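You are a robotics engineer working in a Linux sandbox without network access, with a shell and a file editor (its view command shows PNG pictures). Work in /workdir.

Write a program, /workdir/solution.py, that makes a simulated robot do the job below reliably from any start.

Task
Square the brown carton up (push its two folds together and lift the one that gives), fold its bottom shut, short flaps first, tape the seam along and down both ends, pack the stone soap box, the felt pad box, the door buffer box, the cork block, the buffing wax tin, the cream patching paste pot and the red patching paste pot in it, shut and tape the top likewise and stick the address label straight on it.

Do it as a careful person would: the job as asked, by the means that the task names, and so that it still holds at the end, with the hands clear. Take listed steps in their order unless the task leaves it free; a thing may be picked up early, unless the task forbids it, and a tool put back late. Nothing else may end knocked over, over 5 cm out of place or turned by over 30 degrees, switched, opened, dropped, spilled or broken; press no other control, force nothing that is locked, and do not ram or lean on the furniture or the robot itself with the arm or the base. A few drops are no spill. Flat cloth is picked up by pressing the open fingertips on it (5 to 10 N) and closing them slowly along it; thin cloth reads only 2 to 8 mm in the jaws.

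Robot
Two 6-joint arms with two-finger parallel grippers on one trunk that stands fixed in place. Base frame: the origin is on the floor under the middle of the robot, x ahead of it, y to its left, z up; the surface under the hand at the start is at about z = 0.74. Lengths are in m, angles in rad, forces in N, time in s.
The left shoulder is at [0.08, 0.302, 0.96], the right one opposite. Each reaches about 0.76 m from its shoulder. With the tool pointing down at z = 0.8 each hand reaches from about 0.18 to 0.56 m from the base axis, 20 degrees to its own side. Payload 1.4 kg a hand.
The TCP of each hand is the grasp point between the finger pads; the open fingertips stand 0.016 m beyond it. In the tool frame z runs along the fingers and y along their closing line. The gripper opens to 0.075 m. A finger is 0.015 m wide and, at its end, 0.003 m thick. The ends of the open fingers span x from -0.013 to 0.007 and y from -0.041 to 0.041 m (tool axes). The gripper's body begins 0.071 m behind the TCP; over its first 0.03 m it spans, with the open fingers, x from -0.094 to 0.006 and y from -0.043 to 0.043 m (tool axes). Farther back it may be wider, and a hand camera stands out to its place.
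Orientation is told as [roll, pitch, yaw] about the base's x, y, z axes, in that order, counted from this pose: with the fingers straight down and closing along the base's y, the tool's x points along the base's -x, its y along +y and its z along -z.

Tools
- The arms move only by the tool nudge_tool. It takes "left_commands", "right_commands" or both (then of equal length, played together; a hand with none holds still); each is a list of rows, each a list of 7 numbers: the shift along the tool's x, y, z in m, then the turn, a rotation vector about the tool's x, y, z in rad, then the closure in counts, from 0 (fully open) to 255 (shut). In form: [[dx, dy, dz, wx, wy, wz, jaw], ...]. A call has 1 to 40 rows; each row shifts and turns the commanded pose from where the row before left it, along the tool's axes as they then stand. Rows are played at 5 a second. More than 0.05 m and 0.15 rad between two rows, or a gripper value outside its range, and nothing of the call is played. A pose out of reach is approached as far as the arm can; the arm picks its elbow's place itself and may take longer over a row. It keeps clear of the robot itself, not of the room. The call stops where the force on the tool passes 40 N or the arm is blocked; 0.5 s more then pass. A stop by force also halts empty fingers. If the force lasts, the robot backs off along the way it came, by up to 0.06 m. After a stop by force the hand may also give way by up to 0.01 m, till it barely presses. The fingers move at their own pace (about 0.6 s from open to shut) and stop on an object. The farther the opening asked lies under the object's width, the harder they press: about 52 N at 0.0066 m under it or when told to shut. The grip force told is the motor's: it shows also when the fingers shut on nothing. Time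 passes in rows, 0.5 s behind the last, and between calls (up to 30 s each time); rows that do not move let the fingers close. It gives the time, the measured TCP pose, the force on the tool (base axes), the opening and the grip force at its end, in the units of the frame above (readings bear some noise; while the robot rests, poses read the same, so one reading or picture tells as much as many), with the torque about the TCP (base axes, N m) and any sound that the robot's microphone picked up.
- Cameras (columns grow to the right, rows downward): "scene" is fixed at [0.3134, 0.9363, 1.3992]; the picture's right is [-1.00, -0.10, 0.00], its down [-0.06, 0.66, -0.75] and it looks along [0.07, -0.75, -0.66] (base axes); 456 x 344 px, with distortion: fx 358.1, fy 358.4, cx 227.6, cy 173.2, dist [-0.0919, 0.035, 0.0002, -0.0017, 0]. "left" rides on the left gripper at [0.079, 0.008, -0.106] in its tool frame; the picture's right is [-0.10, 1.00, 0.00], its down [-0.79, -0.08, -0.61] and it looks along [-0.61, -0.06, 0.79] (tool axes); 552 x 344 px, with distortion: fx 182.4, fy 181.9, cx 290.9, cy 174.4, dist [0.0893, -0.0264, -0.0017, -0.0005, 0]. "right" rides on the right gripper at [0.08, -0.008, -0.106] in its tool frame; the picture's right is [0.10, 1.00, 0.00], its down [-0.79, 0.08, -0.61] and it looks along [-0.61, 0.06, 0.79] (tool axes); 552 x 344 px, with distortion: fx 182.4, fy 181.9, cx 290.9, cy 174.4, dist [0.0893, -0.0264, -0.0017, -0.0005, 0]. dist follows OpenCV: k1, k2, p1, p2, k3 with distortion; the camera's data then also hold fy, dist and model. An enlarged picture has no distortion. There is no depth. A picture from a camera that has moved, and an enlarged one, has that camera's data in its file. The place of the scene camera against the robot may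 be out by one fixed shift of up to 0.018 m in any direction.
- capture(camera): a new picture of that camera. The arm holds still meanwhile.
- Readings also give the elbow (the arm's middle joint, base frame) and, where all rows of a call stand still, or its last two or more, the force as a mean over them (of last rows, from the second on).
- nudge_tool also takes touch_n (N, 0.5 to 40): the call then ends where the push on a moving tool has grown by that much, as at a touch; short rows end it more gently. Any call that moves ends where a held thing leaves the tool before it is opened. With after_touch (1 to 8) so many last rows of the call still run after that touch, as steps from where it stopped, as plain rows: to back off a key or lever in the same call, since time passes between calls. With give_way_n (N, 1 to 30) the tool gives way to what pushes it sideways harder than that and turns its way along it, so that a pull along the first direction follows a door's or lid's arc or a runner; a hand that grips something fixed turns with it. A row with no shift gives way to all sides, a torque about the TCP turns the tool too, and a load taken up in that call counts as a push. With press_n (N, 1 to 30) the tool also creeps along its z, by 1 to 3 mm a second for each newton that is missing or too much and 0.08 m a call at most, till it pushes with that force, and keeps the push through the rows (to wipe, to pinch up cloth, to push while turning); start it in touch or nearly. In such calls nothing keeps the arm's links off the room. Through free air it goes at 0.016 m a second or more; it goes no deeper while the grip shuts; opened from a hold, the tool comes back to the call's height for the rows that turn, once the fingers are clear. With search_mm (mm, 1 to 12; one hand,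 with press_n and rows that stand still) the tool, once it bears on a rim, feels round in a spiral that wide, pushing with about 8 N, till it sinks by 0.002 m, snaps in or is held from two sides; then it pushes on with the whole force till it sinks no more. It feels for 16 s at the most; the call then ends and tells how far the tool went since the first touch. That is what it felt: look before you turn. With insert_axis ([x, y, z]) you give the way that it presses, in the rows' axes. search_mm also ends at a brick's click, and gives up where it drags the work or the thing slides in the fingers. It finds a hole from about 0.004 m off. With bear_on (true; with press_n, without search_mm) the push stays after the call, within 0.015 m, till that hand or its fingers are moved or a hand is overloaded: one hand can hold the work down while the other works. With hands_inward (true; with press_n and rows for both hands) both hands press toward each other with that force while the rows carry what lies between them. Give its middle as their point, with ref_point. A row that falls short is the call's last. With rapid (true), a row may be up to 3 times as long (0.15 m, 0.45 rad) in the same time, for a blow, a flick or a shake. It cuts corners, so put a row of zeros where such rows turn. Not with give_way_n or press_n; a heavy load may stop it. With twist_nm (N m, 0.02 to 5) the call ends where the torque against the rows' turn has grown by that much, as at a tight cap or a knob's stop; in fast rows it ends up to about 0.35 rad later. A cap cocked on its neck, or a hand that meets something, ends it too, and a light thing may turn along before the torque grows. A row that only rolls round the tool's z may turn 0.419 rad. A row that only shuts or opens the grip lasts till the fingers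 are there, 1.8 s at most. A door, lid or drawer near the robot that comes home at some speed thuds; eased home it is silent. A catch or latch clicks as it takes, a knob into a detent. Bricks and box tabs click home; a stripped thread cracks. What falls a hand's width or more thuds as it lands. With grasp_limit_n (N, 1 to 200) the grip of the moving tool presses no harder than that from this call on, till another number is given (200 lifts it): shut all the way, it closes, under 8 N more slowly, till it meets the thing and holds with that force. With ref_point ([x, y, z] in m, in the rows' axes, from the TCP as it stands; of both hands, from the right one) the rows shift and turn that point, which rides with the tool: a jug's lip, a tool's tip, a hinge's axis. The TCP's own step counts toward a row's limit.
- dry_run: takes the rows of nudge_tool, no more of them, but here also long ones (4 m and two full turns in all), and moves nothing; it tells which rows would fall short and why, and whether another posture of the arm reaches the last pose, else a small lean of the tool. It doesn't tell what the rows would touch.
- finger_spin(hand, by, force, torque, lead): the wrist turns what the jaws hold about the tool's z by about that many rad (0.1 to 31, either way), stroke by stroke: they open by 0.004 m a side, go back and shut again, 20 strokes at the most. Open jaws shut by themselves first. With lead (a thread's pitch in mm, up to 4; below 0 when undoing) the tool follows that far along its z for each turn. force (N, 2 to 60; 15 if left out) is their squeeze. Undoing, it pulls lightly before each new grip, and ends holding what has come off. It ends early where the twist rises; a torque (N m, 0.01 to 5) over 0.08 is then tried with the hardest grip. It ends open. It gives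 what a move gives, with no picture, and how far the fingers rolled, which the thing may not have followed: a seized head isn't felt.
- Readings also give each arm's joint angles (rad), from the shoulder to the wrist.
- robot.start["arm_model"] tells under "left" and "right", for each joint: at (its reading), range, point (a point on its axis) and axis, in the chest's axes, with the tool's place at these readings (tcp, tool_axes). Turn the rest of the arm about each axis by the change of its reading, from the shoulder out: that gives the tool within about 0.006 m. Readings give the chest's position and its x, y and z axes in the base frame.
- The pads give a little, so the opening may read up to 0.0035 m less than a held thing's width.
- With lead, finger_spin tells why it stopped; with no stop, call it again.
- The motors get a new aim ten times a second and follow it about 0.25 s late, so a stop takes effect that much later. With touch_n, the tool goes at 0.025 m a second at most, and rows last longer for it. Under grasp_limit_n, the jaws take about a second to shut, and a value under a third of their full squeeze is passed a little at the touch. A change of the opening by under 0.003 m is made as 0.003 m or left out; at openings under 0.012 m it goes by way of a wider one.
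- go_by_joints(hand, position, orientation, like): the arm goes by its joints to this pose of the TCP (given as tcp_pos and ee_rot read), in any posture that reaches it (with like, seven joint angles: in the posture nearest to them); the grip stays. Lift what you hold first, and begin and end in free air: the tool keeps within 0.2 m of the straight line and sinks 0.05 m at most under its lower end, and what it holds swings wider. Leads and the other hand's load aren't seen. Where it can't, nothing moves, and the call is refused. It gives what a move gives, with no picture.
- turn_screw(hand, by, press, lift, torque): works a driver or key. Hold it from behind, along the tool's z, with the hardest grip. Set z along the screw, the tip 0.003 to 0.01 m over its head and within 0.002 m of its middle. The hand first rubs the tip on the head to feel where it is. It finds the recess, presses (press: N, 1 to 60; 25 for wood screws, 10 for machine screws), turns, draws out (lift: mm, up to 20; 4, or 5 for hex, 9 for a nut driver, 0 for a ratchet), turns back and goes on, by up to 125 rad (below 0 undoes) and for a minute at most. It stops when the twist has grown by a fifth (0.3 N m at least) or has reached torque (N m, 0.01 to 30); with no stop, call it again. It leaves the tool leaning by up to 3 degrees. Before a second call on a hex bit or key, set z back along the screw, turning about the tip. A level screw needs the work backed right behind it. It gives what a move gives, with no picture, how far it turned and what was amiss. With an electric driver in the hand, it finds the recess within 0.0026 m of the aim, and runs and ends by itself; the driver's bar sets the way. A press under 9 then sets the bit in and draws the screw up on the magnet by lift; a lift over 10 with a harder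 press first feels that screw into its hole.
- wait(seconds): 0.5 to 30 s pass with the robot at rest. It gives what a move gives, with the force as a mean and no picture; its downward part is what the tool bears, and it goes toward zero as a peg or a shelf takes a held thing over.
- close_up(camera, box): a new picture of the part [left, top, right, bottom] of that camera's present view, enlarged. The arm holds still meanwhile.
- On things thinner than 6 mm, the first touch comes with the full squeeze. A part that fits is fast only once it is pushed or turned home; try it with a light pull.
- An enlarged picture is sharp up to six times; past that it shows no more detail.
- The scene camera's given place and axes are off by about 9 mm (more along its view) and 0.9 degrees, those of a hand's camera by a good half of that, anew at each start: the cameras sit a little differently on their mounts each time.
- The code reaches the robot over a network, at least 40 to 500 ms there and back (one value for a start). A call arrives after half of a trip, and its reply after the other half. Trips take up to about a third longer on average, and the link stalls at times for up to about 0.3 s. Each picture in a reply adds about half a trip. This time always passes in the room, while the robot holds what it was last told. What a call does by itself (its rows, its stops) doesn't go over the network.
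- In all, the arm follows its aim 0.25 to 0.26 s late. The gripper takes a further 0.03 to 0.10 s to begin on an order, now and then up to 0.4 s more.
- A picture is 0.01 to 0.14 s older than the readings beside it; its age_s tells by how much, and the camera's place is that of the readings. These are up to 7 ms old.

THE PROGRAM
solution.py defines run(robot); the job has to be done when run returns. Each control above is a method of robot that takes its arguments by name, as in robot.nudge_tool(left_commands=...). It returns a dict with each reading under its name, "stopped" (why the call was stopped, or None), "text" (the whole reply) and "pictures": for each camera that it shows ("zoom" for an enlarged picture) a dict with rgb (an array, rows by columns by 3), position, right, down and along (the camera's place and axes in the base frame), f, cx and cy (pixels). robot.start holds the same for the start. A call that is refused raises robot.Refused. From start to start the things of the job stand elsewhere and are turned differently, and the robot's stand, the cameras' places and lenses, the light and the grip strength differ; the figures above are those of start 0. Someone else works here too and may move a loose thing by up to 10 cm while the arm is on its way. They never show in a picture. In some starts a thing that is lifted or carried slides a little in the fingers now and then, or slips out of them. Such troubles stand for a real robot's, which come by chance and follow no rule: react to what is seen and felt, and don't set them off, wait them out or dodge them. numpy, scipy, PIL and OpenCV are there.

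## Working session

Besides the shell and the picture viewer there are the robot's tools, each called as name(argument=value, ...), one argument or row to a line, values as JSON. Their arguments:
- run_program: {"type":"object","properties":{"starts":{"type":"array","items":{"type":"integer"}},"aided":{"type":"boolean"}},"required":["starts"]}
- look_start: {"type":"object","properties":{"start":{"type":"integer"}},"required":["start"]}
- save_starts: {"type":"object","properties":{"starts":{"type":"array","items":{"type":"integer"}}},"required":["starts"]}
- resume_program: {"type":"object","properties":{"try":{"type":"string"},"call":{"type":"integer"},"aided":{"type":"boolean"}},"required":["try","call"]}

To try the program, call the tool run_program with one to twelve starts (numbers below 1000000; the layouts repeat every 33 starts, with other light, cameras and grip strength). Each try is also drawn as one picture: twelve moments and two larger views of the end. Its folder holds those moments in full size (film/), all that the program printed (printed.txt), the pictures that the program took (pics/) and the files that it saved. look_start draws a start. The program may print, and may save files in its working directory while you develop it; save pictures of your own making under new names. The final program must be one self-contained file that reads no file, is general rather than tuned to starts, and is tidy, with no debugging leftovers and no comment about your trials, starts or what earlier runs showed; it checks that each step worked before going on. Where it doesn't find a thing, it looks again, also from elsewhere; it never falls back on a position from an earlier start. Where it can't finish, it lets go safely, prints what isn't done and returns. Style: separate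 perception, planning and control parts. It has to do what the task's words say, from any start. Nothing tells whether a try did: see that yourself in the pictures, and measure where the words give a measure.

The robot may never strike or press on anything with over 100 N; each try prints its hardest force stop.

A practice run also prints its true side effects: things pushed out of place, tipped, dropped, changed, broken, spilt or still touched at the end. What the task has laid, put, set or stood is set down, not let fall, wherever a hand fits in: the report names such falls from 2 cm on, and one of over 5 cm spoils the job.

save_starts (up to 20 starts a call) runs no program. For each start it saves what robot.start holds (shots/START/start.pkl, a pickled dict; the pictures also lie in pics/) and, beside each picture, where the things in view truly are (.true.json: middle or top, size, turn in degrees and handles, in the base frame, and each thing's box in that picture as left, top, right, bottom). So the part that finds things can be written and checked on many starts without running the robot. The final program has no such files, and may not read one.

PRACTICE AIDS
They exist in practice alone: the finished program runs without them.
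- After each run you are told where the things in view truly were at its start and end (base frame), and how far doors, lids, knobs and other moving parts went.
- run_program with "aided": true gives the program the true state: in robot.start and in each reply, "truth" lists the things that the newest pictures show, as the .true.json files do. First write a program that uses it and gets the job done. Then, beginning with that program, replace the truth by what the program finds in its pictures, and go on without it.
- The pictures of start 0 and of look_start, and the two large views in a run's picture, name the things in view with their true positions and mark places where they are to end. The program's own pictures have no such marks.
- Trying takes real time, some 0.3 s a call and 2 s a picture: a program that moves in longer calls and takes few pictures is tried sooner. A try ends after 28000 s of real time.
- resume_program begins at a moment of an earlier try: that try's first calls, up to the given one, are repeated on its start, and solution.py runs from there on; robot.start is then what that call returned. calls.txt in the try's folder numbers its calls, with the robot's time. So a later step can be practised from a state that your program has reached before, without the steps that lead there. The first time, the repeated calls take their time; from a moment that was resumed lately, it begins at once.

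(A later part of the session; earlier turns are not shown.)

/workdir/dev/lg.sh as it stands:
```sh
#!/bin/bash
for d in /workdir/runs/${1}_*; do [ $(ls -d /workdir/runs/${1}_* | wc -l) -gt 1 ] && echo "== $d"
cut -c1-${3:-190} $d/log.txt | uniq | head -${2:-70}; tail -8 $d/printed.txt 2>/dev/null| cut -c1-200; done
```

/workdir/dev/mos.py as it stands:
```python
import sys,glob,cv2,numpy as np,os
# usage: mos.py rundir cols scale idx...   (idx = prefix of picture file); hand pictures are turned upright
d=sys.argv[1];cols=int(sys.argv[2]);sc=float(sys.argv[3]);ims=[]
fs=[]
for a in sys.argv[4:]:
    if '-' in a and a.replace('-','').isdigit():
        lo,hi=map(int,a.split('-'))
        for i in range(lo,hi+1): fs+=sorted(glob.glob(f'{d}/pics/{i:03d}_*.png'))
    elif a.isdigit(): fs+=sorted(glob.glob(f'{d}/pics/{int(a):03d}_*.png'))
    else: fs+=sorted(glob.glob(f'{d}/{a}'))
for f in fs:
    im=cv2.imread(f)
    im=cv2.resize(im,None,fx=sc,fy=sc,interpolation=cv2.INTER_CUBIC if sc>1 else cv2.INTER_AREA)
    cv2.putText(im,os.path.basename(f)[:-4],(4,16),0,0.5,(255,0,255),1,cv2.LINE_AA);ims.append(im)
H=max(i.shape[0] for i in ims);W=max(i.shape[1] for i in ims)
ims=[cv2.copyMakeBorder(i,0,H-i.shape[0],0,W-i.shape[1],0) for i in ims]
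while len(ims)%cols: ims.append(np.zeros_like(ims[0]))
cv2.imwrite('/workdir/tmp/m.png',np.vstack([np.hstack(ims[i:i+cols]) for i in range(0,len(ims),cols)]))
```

View /workdir/tmp/m.png

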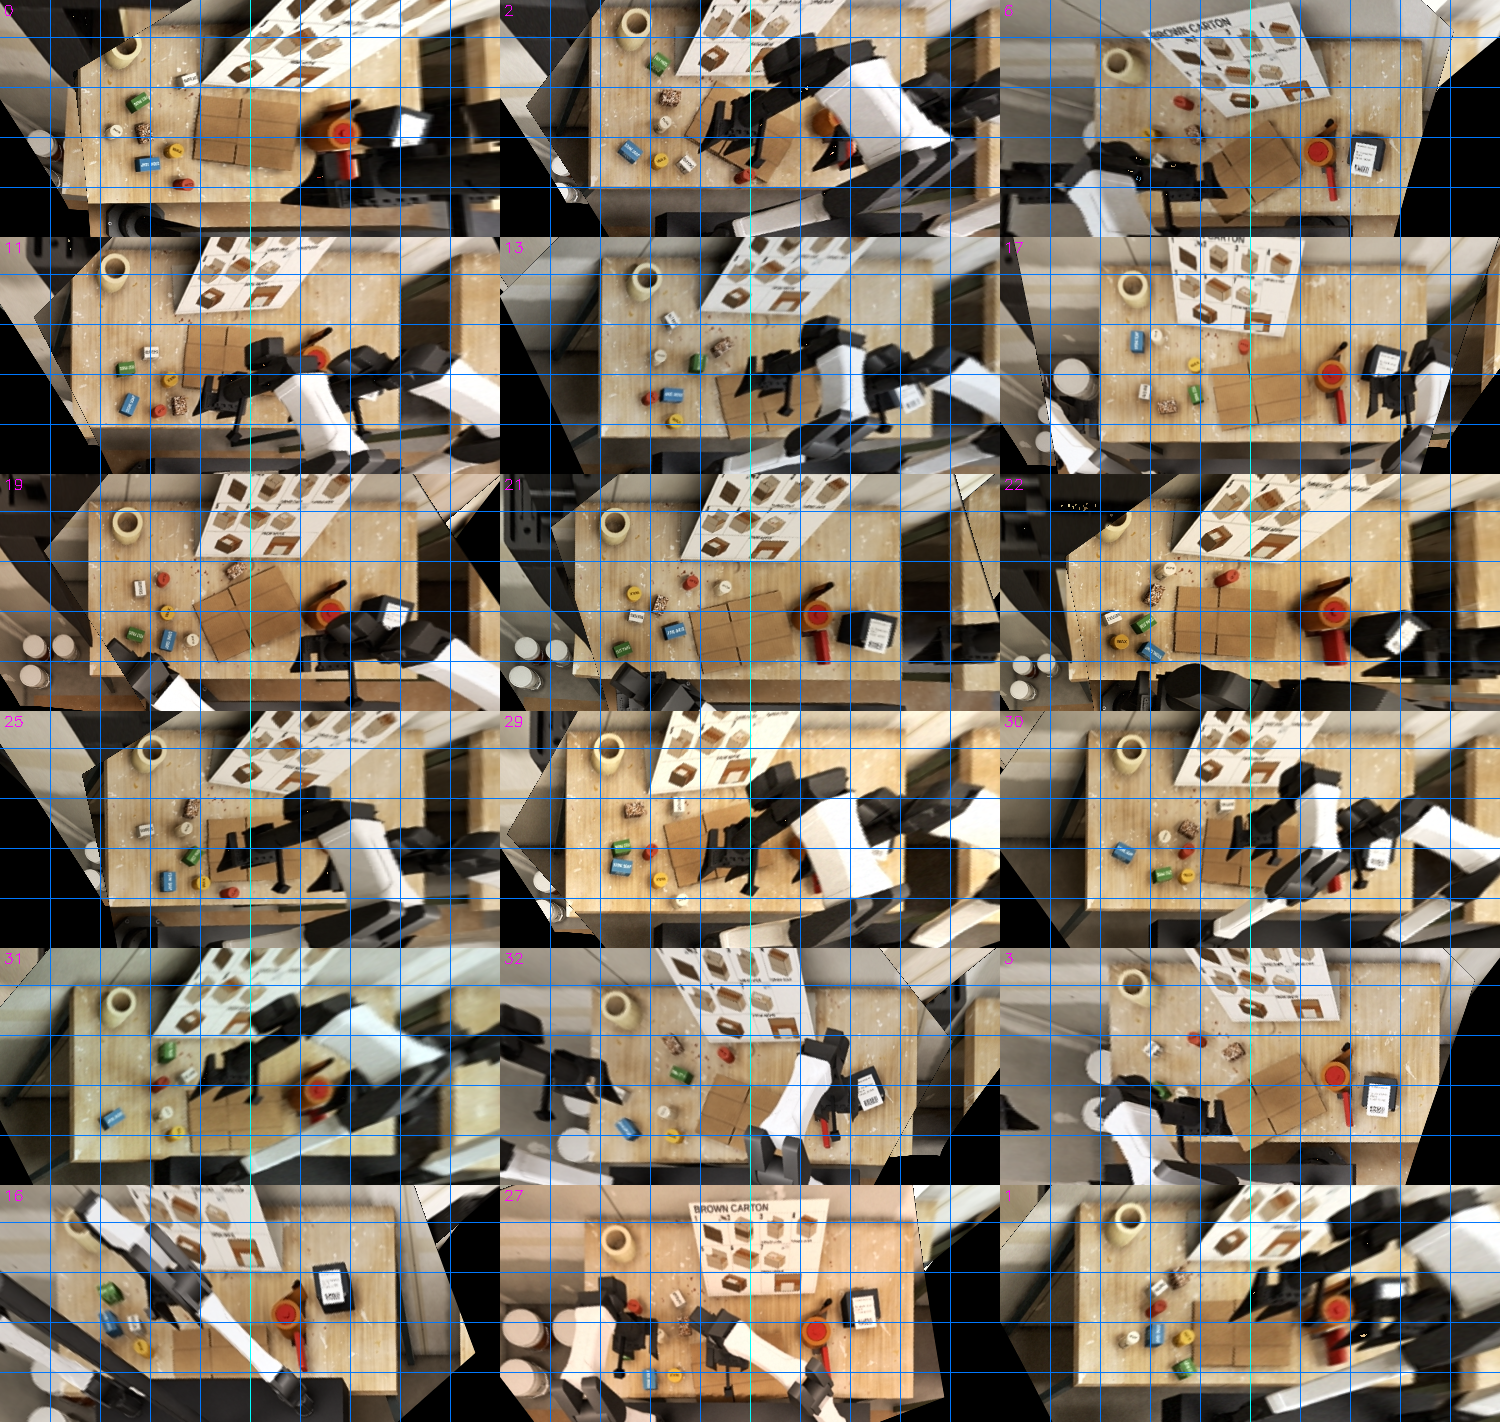

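resume_program(
  try="runs/077_start9",
  call=318,
  aided=true,
)

```text
start 9: the program crashed; ended at 748 s after 31 calls; force stops 0; side effects: none; picture: runs/078_start9/film.png
truly, at the start (base frame, m): brown carton middle [0.498, -0.03, 0.742], turned -98.0 degrees; stone soap box middle [0.429, 0.272, 0.754], turned -140.0 degrees; brown carton inside top [0.454, -0.024, 0.818], turned -98.0 degrees; felt pad box middle [0.559, 0.254, 0.756], turned 136.0 degrees; door buffer box middle [0.51, 0.42, 0.752], turned 135.0 degrees; cork block middle [0.682, 0.232, 0.753], turned 36.0 degrees; buffing wax tin middle [0.374, 0.162, 0.755], turned 38.0 degrees; patching paste pot middle [0.417, 0.404, 0.76], turned 57.0 degrees; patching paste pot middle [0.702, 0.341, 0.76], turned -101.0 degrees; address label middle [0.611, -0.557, 0.815], turned -79.0 degrees; brown carton front bottom flap middle [0.41, -0.018, 0.742], turned to 0.0 degrees (shut 90.0, open 0.0); brown carton back bottom flap middle [0.389, -0.166, 0.751], turned to 0.0 degrees (shut 90.0, open 0.0); brown carton left bottom flap middle [0.419, 0.016, 0.748], turned to 0.0 degrees (shut 90.0, open 0.0); brown carton back wall middle [0.477, -0.179, 0.751], turned to 178.0 degrees (shut 90.0, open 0.0); brown carton left wall middle [0.503, 0.005, 0.748], turned to 2.0 degrees (shut 90.0, open 0.0); brown carton right wall middle [0.472, -0.214, 0.744], turned to 2.0 degrees (shut 90.0, open 0.0)
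truly, at the end (base frame, m): brown carton middle [0.48, 0.016, 0.792], turned -41.0 degrees; stone soap box middle [0.452, -0.11, 0.761], turned 136.0 degrees; cork block middle [0.498, -0.052, 0.76], turned 61.0 degrees; patching paste pot middle [0.4, -0.065, 0.797], turned -3.0 degrees; patching paste pot middle [0.449, -0.019, 0.793], turned -147.0 degrees; address label middle [0.611, -0.557, 0.815], turned -79.0 degrees; brown carton left top flap middle [0.378, 0.006, 0.838], turned to 91.8 degrees (shut 90.0, open 0.0); brown carton left wall middle [0.348, 0.029, 0.792], turned to 87.4 degrees (shut 90.0, open 0.0); brown carton right wall middle [0.516, -0.117, 0.792], turned to 87.4 degrees (shut 90.0, open 0.0); brown carton right top flap middle [0.487, -0.093, 0.84], turned to 88.8 degrees (shut 90.0, open 0.0); brown carton front top flap middle [0.48, 0.016, 0.881], turned to 0.3 degrees (shut 90.0, open 0.0); brown carton back top flap middle [0.384, -0.104, 0.881], turned to 0.3 degrees (shut 90.0, open 0.0); brown carton right bottom flap middle [0.487, -0.093, 0.745], turned to 89.7 degrees (shut 90.0, open 0.0); red tape gun middle [0.498, -0.407, 0.769], turned 69.0 degrees; leaflet middle [0.812, -0.102, 0.873], turned -90.0 degrees; brown carton back wall middle [0.384, -0.104, 0.792], turned to 92.6 degrees (shut 90.0, open 0.0)
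truly, parts that move: brown carton front bottom flap turns from 90 (shut) to 0 (open) degrees: 0 at the start, 0 to 90.2 on the way, 90 at the end; brown carton back bottom flap turns from 90 (shut) to 0 (open) degrees: 0 at the start, 0 to 90 on the way, 90 at the end; brown carton left bottom flap turns from 90 (shut) to 0 (open) degrees: 0 at the start, 0 to 0 on the way, 0 at the end; brown carton back wall turns from 90 (shut) to 0 (open) degrees: 178 at the start, 92.6 to 178 on the way, 92.6 at the end; brown carton left wall turns from 90 (shut) to 0 (open) degrees: 2 at the start, 2 to 87.4 on the way, 87.4 at the end; brown carton right wall turns from 90 (shut) to 0 (open) degrees: 2 at the start, 2 to 87.4 on the way, 87.4 at the end; brown carton left top flap turns from 90 (shut) to 0 (open) degrees: -53.3 at the start, -53.3 to 151 on the way, 91.8 at the end; brown carton right top flap turns from 90 (shut) to 0 (open) degrees: -49 at the start, -49 to 146.3 on the way, 88.8 at the end
Traceback (most recent call last):
  File "solution.py", line 11, in run
    j.fold_pair(c,top,False,0,92,4);j.blocks['carton']=standing_block(c,top+.05)
    ~~~~~~~~~~~^^^^^^^^^^^^^^^^^^^^
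  File "/workdir/dev/job.py", line 1282, in fold_pair
    rig.play(*[self.travel(hand, shifted(first[hand], Z * 0.045), 0).line(first[hand]) for hand in HANDS])
    ~~~~~~~~^^^^^^^^^^^^^^^^^^^^^^^^^^^^^^^^^^^^^^^^^^^^^^^^^^^^^^^^^^^^^^^^^^^^^^^^^^^^^^^^^^^^^^^^^^^^^^
  File "/workdir/dev/dbg.py", line 58, in play
    if not ok and D.strict and 'left the tool' not in s.stop and 'touch_n' not in k: s.look('scene');raise Exception('stop')
                                                                                                     ^^^^^^^^^^^^^^^^^^^^^^^
Exception: stop
```

```bash
cd /workdir; dev/lg.sh 078 90 200 | grep -v settle; rm -f tmp/m.png; python3 dev/mos.py runs/078_start9 3 1 'v/*.png'
```

```text
#319 t=682 fold_pair L[345,234,883] e[1,1,1] F[0,1,2] w0 R[518,-139,878] e[0,-2,-4] F[1,0,2] w0 ltf=-53 rtf=-49 |[485,73,792] y-65 t90
#322 t=686 fold_pair L[351,216,880] e[-1,0,-2] F[-4,2,0] w0 R[511,-121,878] e[1,-1,-4] F[10,1,-1] w0 ltf=-53 rtf=-49 |[485,73,792] y-65 t90
#323 t=688 fold_pair L[367,185,907] e[7,-14,9] F[-4,5,-1] w0 R[494,-89,902] e[-9,14,3] F[8,-1,2] w0 ltf=-23 rtf=-16 |[486,73,792] y-65 t90
#324 t=690 fold_pair L[383,153,916] e[7,-13,8] F[-5,4,-1] w0 R[478,-56,909] e[-9,14,0] F[9,2,1] w0 ltf=6 rtf=14 |[486,73,792] y-65 t90
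#325 t=692 fold_pair L[395,125,894] e[-1,-3,-3] F[-6,5,0] w0 R[466,-30,893] e[-5,0,-4] F[7,1,2] w0 ltf=38 rtf=43 |[486,73,792] y-65 t90
#326 t=694 fold_pair L[404,109,874] e[-2,5,-3] F[-4,5,4] w0 R[459,-17,875] e[1,-9,-1] F[1,-2,6] w0 ltf=68 rtf=66 |[486,73,792] y-65 t90
#327 t=696 fold_pair L[406,104,851] e[0,2,0] F[-4,3,4] w0 R[457,-12,853] e[0,-6,2] F[0,-3,7] w0 ltf=98 rtf=93 |[486,73,792] y-65 t90
#328 t=698 fold_pair L[408,103,831] e[6,-6,3] F[-3,2,2] w0 R[464,-9,835] e[4,4,7] F[0,0,5] w0 ltf=120 rtf=112 |[486,73,792] y-65 t90
#329 t=700 fold_pair L[404,113,818] e[8,-8,4] F[-1,0,3] w0 R[468,-21,819] e[2,4,5] F[-1,1,5] w0 ltf=139 rtf=133 |[486,73,792] y-65 t90
#330 t=701 fold_pair L[402,119,813] e[7,-6,2] F[3,-1,3] w0 R[469,-24,816] e[2,5,5] F[0,3,5] w0 ltf=148 rtf=138 |[486,73,792] y-65 t90
#331 t=702 fold_pair L[401,121,812] e[6,-4,1] F[1,-1,3] w0 R[470,-26,814] e[2,3,3] F[-2,2,4] w0 ltf=151 rtf=142 |[486,73,792] y-65 t90
#332 t=704 fold_pair L[401,120,813] e[6,-4,1] F[2,-3,3] w0 R[470,-27,813] e[3,2,2] F[-1,3,3] w0 ltf=151 rtf=144 |[486,73,792] y-65 t90
#333 t=704 fold_pair L[401,120,813] e[6,-4,1] F[3,-3,4] w0 R[470,-27,813] e[3,2,2] F[-3,2,4] w0 ltf=151 rtf=144 |[486,73,792] y-65 t90
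#334 t=706 fold_pair L[401,121,812] e[6,-4,1] F[2,-4,4] w0 R[470,-28,813] e[3,1,1] F[0,3,4] w0 ltf=151 rtf=145 |[486,73,792] y-65 t90
#335 t=706 fold_pair L[401,121,812] e[6,-4,1] F[2,-2,3] w0 R[471,-28,813] e[4,1,1] F[0,3,4] w0 ltf=151 rtf=145 |[486,73,792] y-65 t90
#336 t=708 fold_pair L[400,121,812] e[5,-3,1] F[2,-2,5] w0 R[471,-28,812] e[4,0,1] F[-1,2,4] w0 ltf=151 rtf=146 |[486,73,792] y-65 t90
#337 t=708 fold_pair L[401,121,812] e[6,-4,1] F[2,-3,5] w0 R[471,-29,812] e[4,0,0] F[0,4,5] w0 ltf=151 rtf=146 |[486,73,792] y-65 t90
#338 t=710 fold_pair L[401,121,812] e[6,-3,1] F[2,-3,4] w0 R[471,-29,812] e[4,0,0] F[1,4,4] w0 ltf=151 rtf=146 |[486,73,792] y-65 t90
#340 t=733 fold_pair L[408,99,926] e[2,-4,-2] F[0,0,-3] w0 R[457,-7,927] e[0,0,-1] F[0,0,-3] w0 ltf=92 rtf=89 |[486,73,792] y-65 t90
(416,40,25.2) ston(-62,-38,7 y-3 t0) door(69,12,8 y-3 t0) cork(-58,35,7 y11 t0) patc(8,-37,37 y38 t5) patc(0,29,33 y74 t0)
CKPT short call 341 t 733.3
#342 t=738 clamp L[353,164,810] e[-1,0,-3] F[1,2,2] w0 R[470,-85,813] e[-2,2,-1] F[2,-1,2] w0 ltf=92 rtf=89 |[486,73,792] y-65 t90
#345 t=742 clamp L[365,145,818] e[5,-7,5] F[-8,8,1] w0 R[463,-70,812] e[-3,4,-2] F[10,-7,-1] w0 ltf=92 rtf=89 |[486,73,792] y-65 t90
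#346 t=746 clamp L[323,59,875] e[3,0,1] F[0,0,-3] w0 R[554,-131,866] e[2,-1,-4] F[0,1,-2] w0 ltf=92 rtf=89 |[489,27,792] y-40 t90
(440,-32,50.2)
CKPT slid call 347 t 746.4
    #348 NOTE right hand out of reach, approached as far as the arm can: row 3 (row 3: the arm can't take that pose from this posture; short by 0.004 m and 0.0 rad)
  STOP #348 fold_pair:1282 out of reach: row 3 (row 3: the arm can't take that pose from this posture; short by 0.004 m and 0.0 rad)
#348 t=748 fold_pair L[303,85,926] e[0,0,0] F[-3,2,-2] w0 R[598,-205,860] e[0,0,0] F[-2,0,0] w0 ltf=92 rtf=89 |[489,27,792] y-40 t90
    ~~~~~~~~~~~^^^^^^^^^^^^^^^^^^^^
  File "/workdir/dev/job.py", line 1282, in fold_pair
    rig.play(*[self.travel(hand, shifted(first[hand], Z * 0.045), 0).line(first[hand]) for hand in HANDS])
    ~~~~~~~~^^^^^^^^^^^^^^^^^^^^^^^^^^^^^^^^^^^^^^^^^^^^^^^^^^^^^^^^^^^^^^^^^^^^^^^^^^^^^^^^^^^^^^^^^^^^^^
  File "/workdir/dev/dbg.py", line 58, in play
    if not ok and D.strict and 'left the tool' not in s.stop and 'touch_n' not in k: s.look('scene');raise Exception('stop')
                                                                                                     ^^^^^^^^^^^^^^^^^^^^^^^
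Exception: stop
```

```bash
cd /workdir && ls && wc -l src/* && cat solution.py
```

```text
dev
pics
runs
shots
solution.py
src
start0
tmp
   16 src/00_head.py
  205 src/10_geometry.py
   76 src/15_things.py
  262 src/20_control.py
  197 src/30_calibration.py
    5 src/40_eyes.py
  352 src/50_planning.py
  288 src/60_job.py
 1401 total
import sys; sys.path.insert(0,'/workdir/dev')
from dbg import *
def run(robot):
    j=restore(robot,'077_start9/ck_packed.pkl');g=rig=j.rig
    D.verbose=True
    c=t_up();top=RIM['top']
    j.fold_pair(c,top,True,-50,151,20);j.blocks['carton']=standing_block(c,.92)
    g.look('left');c=t_up();log(fmt(c),t_inside(c));ckpt(j,'short')
    e=Place([.44,-.03],52);j.clamp(slide_steps(c,e),(0,.06),9);j.blocks['carton']=standing_block(e,.92)
    g.look('scene');c=t_up();log(fmt(c));ckpt(j,'slid')
    j.fold_pair(c,top,False,0,92,4);j.blocks['carton']=standing_block(c,top+.05)
    g.play(*[j.travel(h,REST[h]) for h in HANDS]);g.look('right');g.look('left');c=t_up();log(fmt(c));ckpt(j,'long')
    gun=t_gun();j.take_gun(gun,True)
    g.play(g.path('right').line(within_reach('right',shifted(g.arms['right'].goal,[-0.08,0,0.1]))).swing(roller_pose(c,-0.2,0.88,5)))
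    g.look('scene');ckpt(j,'gun')
    j.run_tape(c,top+CARD/2);zoom(g,c.at(0,0,.85),.2);g.look('left');ckpt(j,'taped')
    g.play(g.path('right').swing(roller_pose(c,-0.15,.95,5)))
    g.play(g.path('right').swing(within_reach('right',shifted(handle_pose(gun,True),[-0.08,0,0.14]))))
    j.lay_gun(gun,True);j.blocks['carton']=standing_block(c,top+.005)
    g.play(*[j.travel(h,REST[h]) for h in HANDS]);g.look('right');g.look('left');ckpt(j,'laid')
```

```bash
cd /workdir && cat src/00_head* src/10_geometry* src/15_things*
```

```text
"""Square a flat carton up, shut and tape its bottom, pack it, shut and tape its top and label it.

The file has five parts:
  geometry    small helpers, the arm's kinematics and the sizes of the things
  control     moving the two soft arms to true poses, and taking pictures
  perception  calibrating the arms on the bench's grain and finding the things in pictures
  planning    hand poses for each step and free places on the bench
  the job     the steps in their order, each checked before the next
"""
import itertools

import cv2
import numpy as np
from scipy.spatial.distance import cdist
from scipy.spatial.transform import Rotation

# ======================================================================================================================
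# Geometry
# ======================================================================================================================

X, Y, Z = np.eye(3)
ZERO = np.zeros(3)
HANDS = ('left', 'right')
SIDE = {'left': 1.0, 'right': -1.0}
BENCH = 0.74

# The arm: joint ranges, link lengths, and the TCP as seen from the wrist's centre (tool axes).
LIMITS = np.array([[-2.583, 3.019], [-1.535, 2.059], [0.035, 3.054], [-1.535, 1.535], [0.035, 3.106], [-2.059, 2.059]])
UPPER, FORE, FORE_RISE, WRIST = 0.264, float(np.hypot(0.245, 0.06)), float(np.arctan2(0.06, 0.245)), 0.074
HAND = np.array([0.044, 0.0, 0.1663])
TIP = np.array([0.0, 0.0, 0.016])
CAMERA = np.array([0.08, 0.0, -0.106])
CAMERA_CUBE = np.array([0.088, 0.0, -0.124])
FINGER_END = np.array([0.0065, 0.003, 0.0])      # half the size of the shut fingers' end
OPEN = 0.075
DOWN = np.diag([-1.0, 1.0, -1.0])


def rad(degrees):
    return np.radians(degrees)


def sind(degrees):
    return np.sin(np.radians(degrees))


def cosd(degrees):
    return np.cos(np.radians(degrees))


def tand(degrees):
    return np.tan(np.radians(degrees))


def wrap(degrees, period=360.0):
    return (degrees + period / 2) % period - period / 2


def norm(v):
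    return float(np.linalg.norm(v))


def unit(v):
    v = np.asarray(v, float)
    return v / np.linalg.norm(v)


def cross(a, b):
    return np.array([a[1] * b[2] - a[2] * b[1], a[2] * b[0] - a[0] * b[2], a[0] * b[1] - a[1] * b[0]])


def about_x(angle):
    c, s = np.cos(angle), np.sin(angle)
    return np.array([[1, 0, 0], [0, c, -s], [0, s, c]])


def about_y(angle):
    c, s = np.cos(angle), np.sin(angle)
    return np.array([[c, 0, s], [0, 1, 0], [-s, 0, c]])


def about_z(angle):
    c, s = np.cos(angle), np.sin(angle)
    return np.array([[c, -s, 0], [s, c, 0], [0, 0, 1]])


def turned(vector):
    return Rotation.from_rotvec(vector).as_matrix()


def rotvec(matrix):
    return Rotation.from_matrix(matrix).as_rotvec()


def angle_between(a, b):
    return float(np.arccos(np.clip(((a * b).sum() - 1) / 2, -1, 1)))


def heading(degrees):
    return np.array([cosd(degrees), sind(degrees), 0.0])


def bearing(v):
    return float(np.degrees(np.arctan2(v[1], v[0])))


def at_height(point, z):
    return np.array([point[0], point[1], z])


def facing(yaw=0.0, pitch=0.0, roll=0.0, spin=0.0):
    """Tool axes from degrees: fingers down, then pitched along the heading yaw and rolled to its left."""
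    return about_z(rad(yaw)) @ about_y(-rad(pitch)) @ about_x(rad(roll)) @ about_z(rad(spin)) @ DOWN


def pointing(along, camera_side):
    """Tool axes with the fingers along one direction and the camera as near to another as can be."""
    z = unit(along)
    x = unit(camera_side - z * (z @ camera_side))
    return np.column_stack([x, cross(z, x), z])


def with_point(point, axes, local=TIP):
    """The tool pose that puts a point of the tool (by default the fingertips' middle) on a point of the room."""
    return np.asarray(point, float) - axes @ local, axes


def shifted(pose, by):
    return pose[0] + by, pose[1]


def between(a, b, part):
    return a[0] + (b[0] - a[0]) * part, turned(rotvec(b[1] @ a[1].T) * part) @ a[1]


def shoulder_of(hand):
    return np.array([0.06, 0.3 * SIDE[hand], 0.96])


def chain(hand, q):
    """The pivots and axes of the six joints, and the tool pose."""
    s = SIDE[hand]
    base = about_z(-s * q[0])
    shoulder = shoulder_of(hand) + base[:, 0] * 0.02
    elbow = shoulder + (base @ about_y(q[1]))[:, 2] * UPPER
    wrist = elbow + base @ about_y(q[1] + q[2] - np.pi / 2) @ [0.245, 0, 0.06]
    pitched = base @ about_y(q[1] + q[2] + q[3] - np.pi / 2)
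    centre = wrist + pitched[:, 0] * WRIST
    swung = pitched @ about_z(s * (q[4] - np.pi / 2))
    axes = swung @ about_x(-s * q[5]) @ np.array([[0, 0, 1.0], [0, 1, 0], [-1, 0, 0]])
    pivots = np.array([shoulder_of(hand), shoulder, elbow, wrist, centre, centre])
    joint_axes = np.array([-s * Z, base[:, 1], base[:, 1], base[:, 1], s * pitched[:, 2], -s * swung[:, 0]])
    return pivots, joint_axes, (centre + axes @ HAND, axes)


def solve_arm(hand, pose):
    """Elbow-up joint angles for a tool pose, and their least margin to a limit (below zero: out of reach)."""
    s = SIDE[hand]
    centre = pose[0] - pose[1] @ HAND - shoulder_of(hand)
    yaw = np.arctan2(centre[1], centre[0])
    local = about_z(-yaw) @ pose[1]
    swing = np.arcsin(np.clip(local[1, 2], -1, 1))
    pitch = np.arctan2(-local[2, 2], local[0, 2])
    if pitch < -np.pi / 2:
        pitch += 2 * np.pi
    rest = (about_y(pitch) @ about_z(swing)).T @ local
    out = np.hypot(centre[0], centre[1]) - 0.02 - WRIST * np.cos(pitch)
    up = centre[2] + WRIST * np.sin(pitch)
    slack = UPPER + FORE - np.hypot(out, up)
    span = np.clip(np.hypot(out, up), 0.03, UPPER + FORE - 1e-6)
    lift = np.arctan2(out, up) - np.arccos((UPPER ** 2 + span ** 2 - FORE ** 2) / (2 * UPPER * span))
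    bend = np.pi - np.arccos((UPPER ** 2 + FORE ** 2 - span ** 2) / (2 * UPPER * FORE)) + FORE_RISE
    q = np.array([-s * yaw, lift, bend, pitch - lift - bend + np.pi / 2, np.pi / 2 + s * swing,
                  -s * np.arctan2(rest[2, 1], rest[1, 1])])
    return q, float(min(np.min(q - LIMITS[:, 0]), np.min(LIMITS[:, 1] - q), slack * 10))


def reach_margin(hand, pose):
    return solve_arm(hand, pose)[1]


def joint_torques(hand, q, loads=()):
    """The moment about each joint of the arm's own weight, and that of forces [(force, tool point)] it exerts."""
    pivots, joint_axes, (tcp, axes) = chain(hand, q)
    masses = [(1, 1.47, (pivots[1] + pivots[2]) / 2), (2, 0.98, (pivots[2] + pivots[3]) / 2),
              (3, 0.47, (pivots[3] + pivots[4]) / 2), (4, 0.4, pivots[4] + axes[:, 2] * 0.02),
              (5, 0.7, pivots[4] + axes @ [0.01, 0, 0.09])]
    weight = np.zeros(6)
    for j in range(1, 6):
        lever = sum(mass * (middle - pivots[j]) for link, mass, middle in masses if link >= j)
        weight[j] = 9.81 * (lever[0] * joint_axes[j][1] - lever[1] * joint_axes[j][0])
    exerted = np.zeros(6)
    for force, point in loads:
        exerted += np.cross(joint_axes, tcp + axes @ point - pivots) @ force
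    return weight, exerted


def hand_hull(opening):
    """Balls (tool point, radius) that cover the fingers, the gripper's body and the camera."""
    balls = [(*CAMERA_CUBE, 0.02), (0.045, 0, -0.11, 0.01), (-0.045, 0, -0.125, 0.042)]
    half = opening / 2
    for side in (-1, 1):
        balls += [(0, side * (half + 0.002), 0.011, 0.005), (-0.008, side * (half + 0.004), -0.012, 0.01),
                  (-0.03, side * (half + 0.004), -0.025, 0.01), (-0.008, side * (half + 0.01), -0.045, 0.014),
                  (-0.05, side * (half + 0.01), -0.047, 0.014), (-0.078, side * (half + 0.014), -0.066, 0.014),
                  (-0.008, side * (half + 0.014), -0.07, 0.014), (-0.008, side * 0.03, -0.08, 0.014),
                  (-0.082, side * 0.03, -0.08, 0.014)]
    return np.array(balls)


def arm_balls(hand, pose, hull):
    """Middles and radii of balls that cover the hand, the wrist with its motor, the forearm and the elbow."""
    pivots, joint_axes, _ = chain(hand, solve_arm(hand, pose)[0])
    elbow, wrist, centre = pivots[2:5]
    crook = wrist + turned(joint_axes[1] * FORE_RISE) @ unit(elbow - wrist) * 0.245
    links = [centre, centre + joint_axes[4] * SIDE[hand] * 0.06, wrist, (2 * wrist + crook) / 3, (wrist + 2 * crook) / 3,
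             crook, elbow]
    return (np.vstack([pose[0] + hull[:, :3] @ pose[1].T, links]),
            np.append(hull[:, 3], [0.045, 0.04, 0.045, 0.045, 0.045, 0.055, 0.055]))


# The carton: half the distances between its walls' middles, and its other sizes.
HALF_LENGTH, HALF_WIDTH, WALL, FLAP, CARD = 0.112, 0.0765, 0.101, 0.0755, 0.0035
END_WALL = 0.15
RIM = {'bottom': BENCH + 0.1765, 'top': BENCH + 0.1045}           # the long flaps' hinges while that end is up
SHORT_DROP = 0.004                                                # the short flaps' hinges lie that much lower
FLAT_LEFT, FLAT_RIGHT, FLAT_TOP = 0.11, -0.26, BENCH + 0.011     # the flat carton, from the middle of its lower long wall

# The tape gun lying on its side, as (left, far) from its roll's middle; far is from the handle to the roll.
HANDLE_LEFT, HANDLE_HEIGHT, GUN_HEIGHT = -0.027, BENCH + 0.025, BENCH + 0.029
CARRY_GRIP, WORK_GRIP = -0.10, -0.085
ROLLER_AT, ROLLER = (-0.060, 0.107), 0.0115
GUN_WEIGHT, GOOD_WEIGHT = 4.0, 0.8
TAIL = 0.055                                                      # how far the tape runs down each end


class Place:
    """A place on the bench with a heading: far is along it, left is across it."""

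    def __init__(self, centre, yaw):
        self.centre, self.yaw = at_height(centre, BENCH), float(yaw)
        self.far, self.left = heading(yaw), heading(yaw + 90)

    def at(self, left=0.0, far=0.0, z=BENCH):
        return at_height(self.centre + self.left * left + self.far * far, z)

    def toward(self, other, part):
        return Place(self.centre + (other.centre - self.centre) * part, self.yaw + wrap(other.yaw - self.yaw) * part)


class Block:
    """An upright box on the bench that the arms keep clear of; its upright edges may be rounded."""

    def __init__(self, place, half_left, half_far, top, rounding=0.0):
        self.place, self.half, self.top, self.rounding = place, np.array([half_left, half_far]), top, rounding

    def level_distances(self, points):
        offsets = points - self.place.centre
        beyond = np.abs(np.stack([offsets @ self.place.left, offsets @ self.place.far], -1)) - self.half + self.rounding
        return np.linalg.norm(np.maximum(beyond, 0), axis=-1) + np.minimum(beyond.max(-1), 0) - self.rounding

    def distances(self, points):
        level, up = self.level_distances(points), points[..., 2] - self.top
        return np.hypot(np.maximum(level, 0), np.maximum(up, 0)) + np.minimum(np.maximum(level, up), 0)


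class Good:
    """One of the things to pack. Its place's heading is along its length."""

    def __init__(self, name, length, width, height):
        self.name, self.length, self.width, self.height, self.round = name, length, width, height, length == width

    def block(self, place):
        return Block(place, self.width / 2, self.length / 2, BENCH + self.height, self.round * self.width / 2)

    def outline(self, place, z):
        turns = np.arange(0, 360, 15) if self.round else (45, 135, 225, 315)
        size = 0.5 if self.round else 0.5 ** 0.5
        return np.array([place.at(size * self.width * sind(turn), size * self.length * cosd(turn), z) for turn in turns])


SOAP, FELT, BUFFERS, CORK, TIN, CREAM_POT, RED_POT = GOODS = [
    Good('stone soap box', 0.075, 0.048, 0.028), Good('felt pad box', 0.062, 0.045, 0.032),
    Good('door buffer box', 0.055, 0.04, 0.025), Good('cork block', 0.07, 0.045, 0.026),
    Good('buffing wax tin', 0.054, 0.054, 0.03), Good('cream patching paste pot', 0.046, 0.046, 0.04),
    Good('red patching paste pot', 0.046, 0.046, 0.04)]
TRUNK = Block(Place(ZERO, 0), 0.38, 0.14, 0.93)


def lying_block(place):
    return Block(place, HALF_LENGTH + 0.005, WALL / 2 + FLAP, BENCH + 2 * HALF_WIDTH + CARD)


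def standing_block(place, top, flare=0.0):
    return Block(place, HALF_LENGTH + 0.004 + FLAP * sind(flare), HALF_WIDTH + 0.004, top)
```

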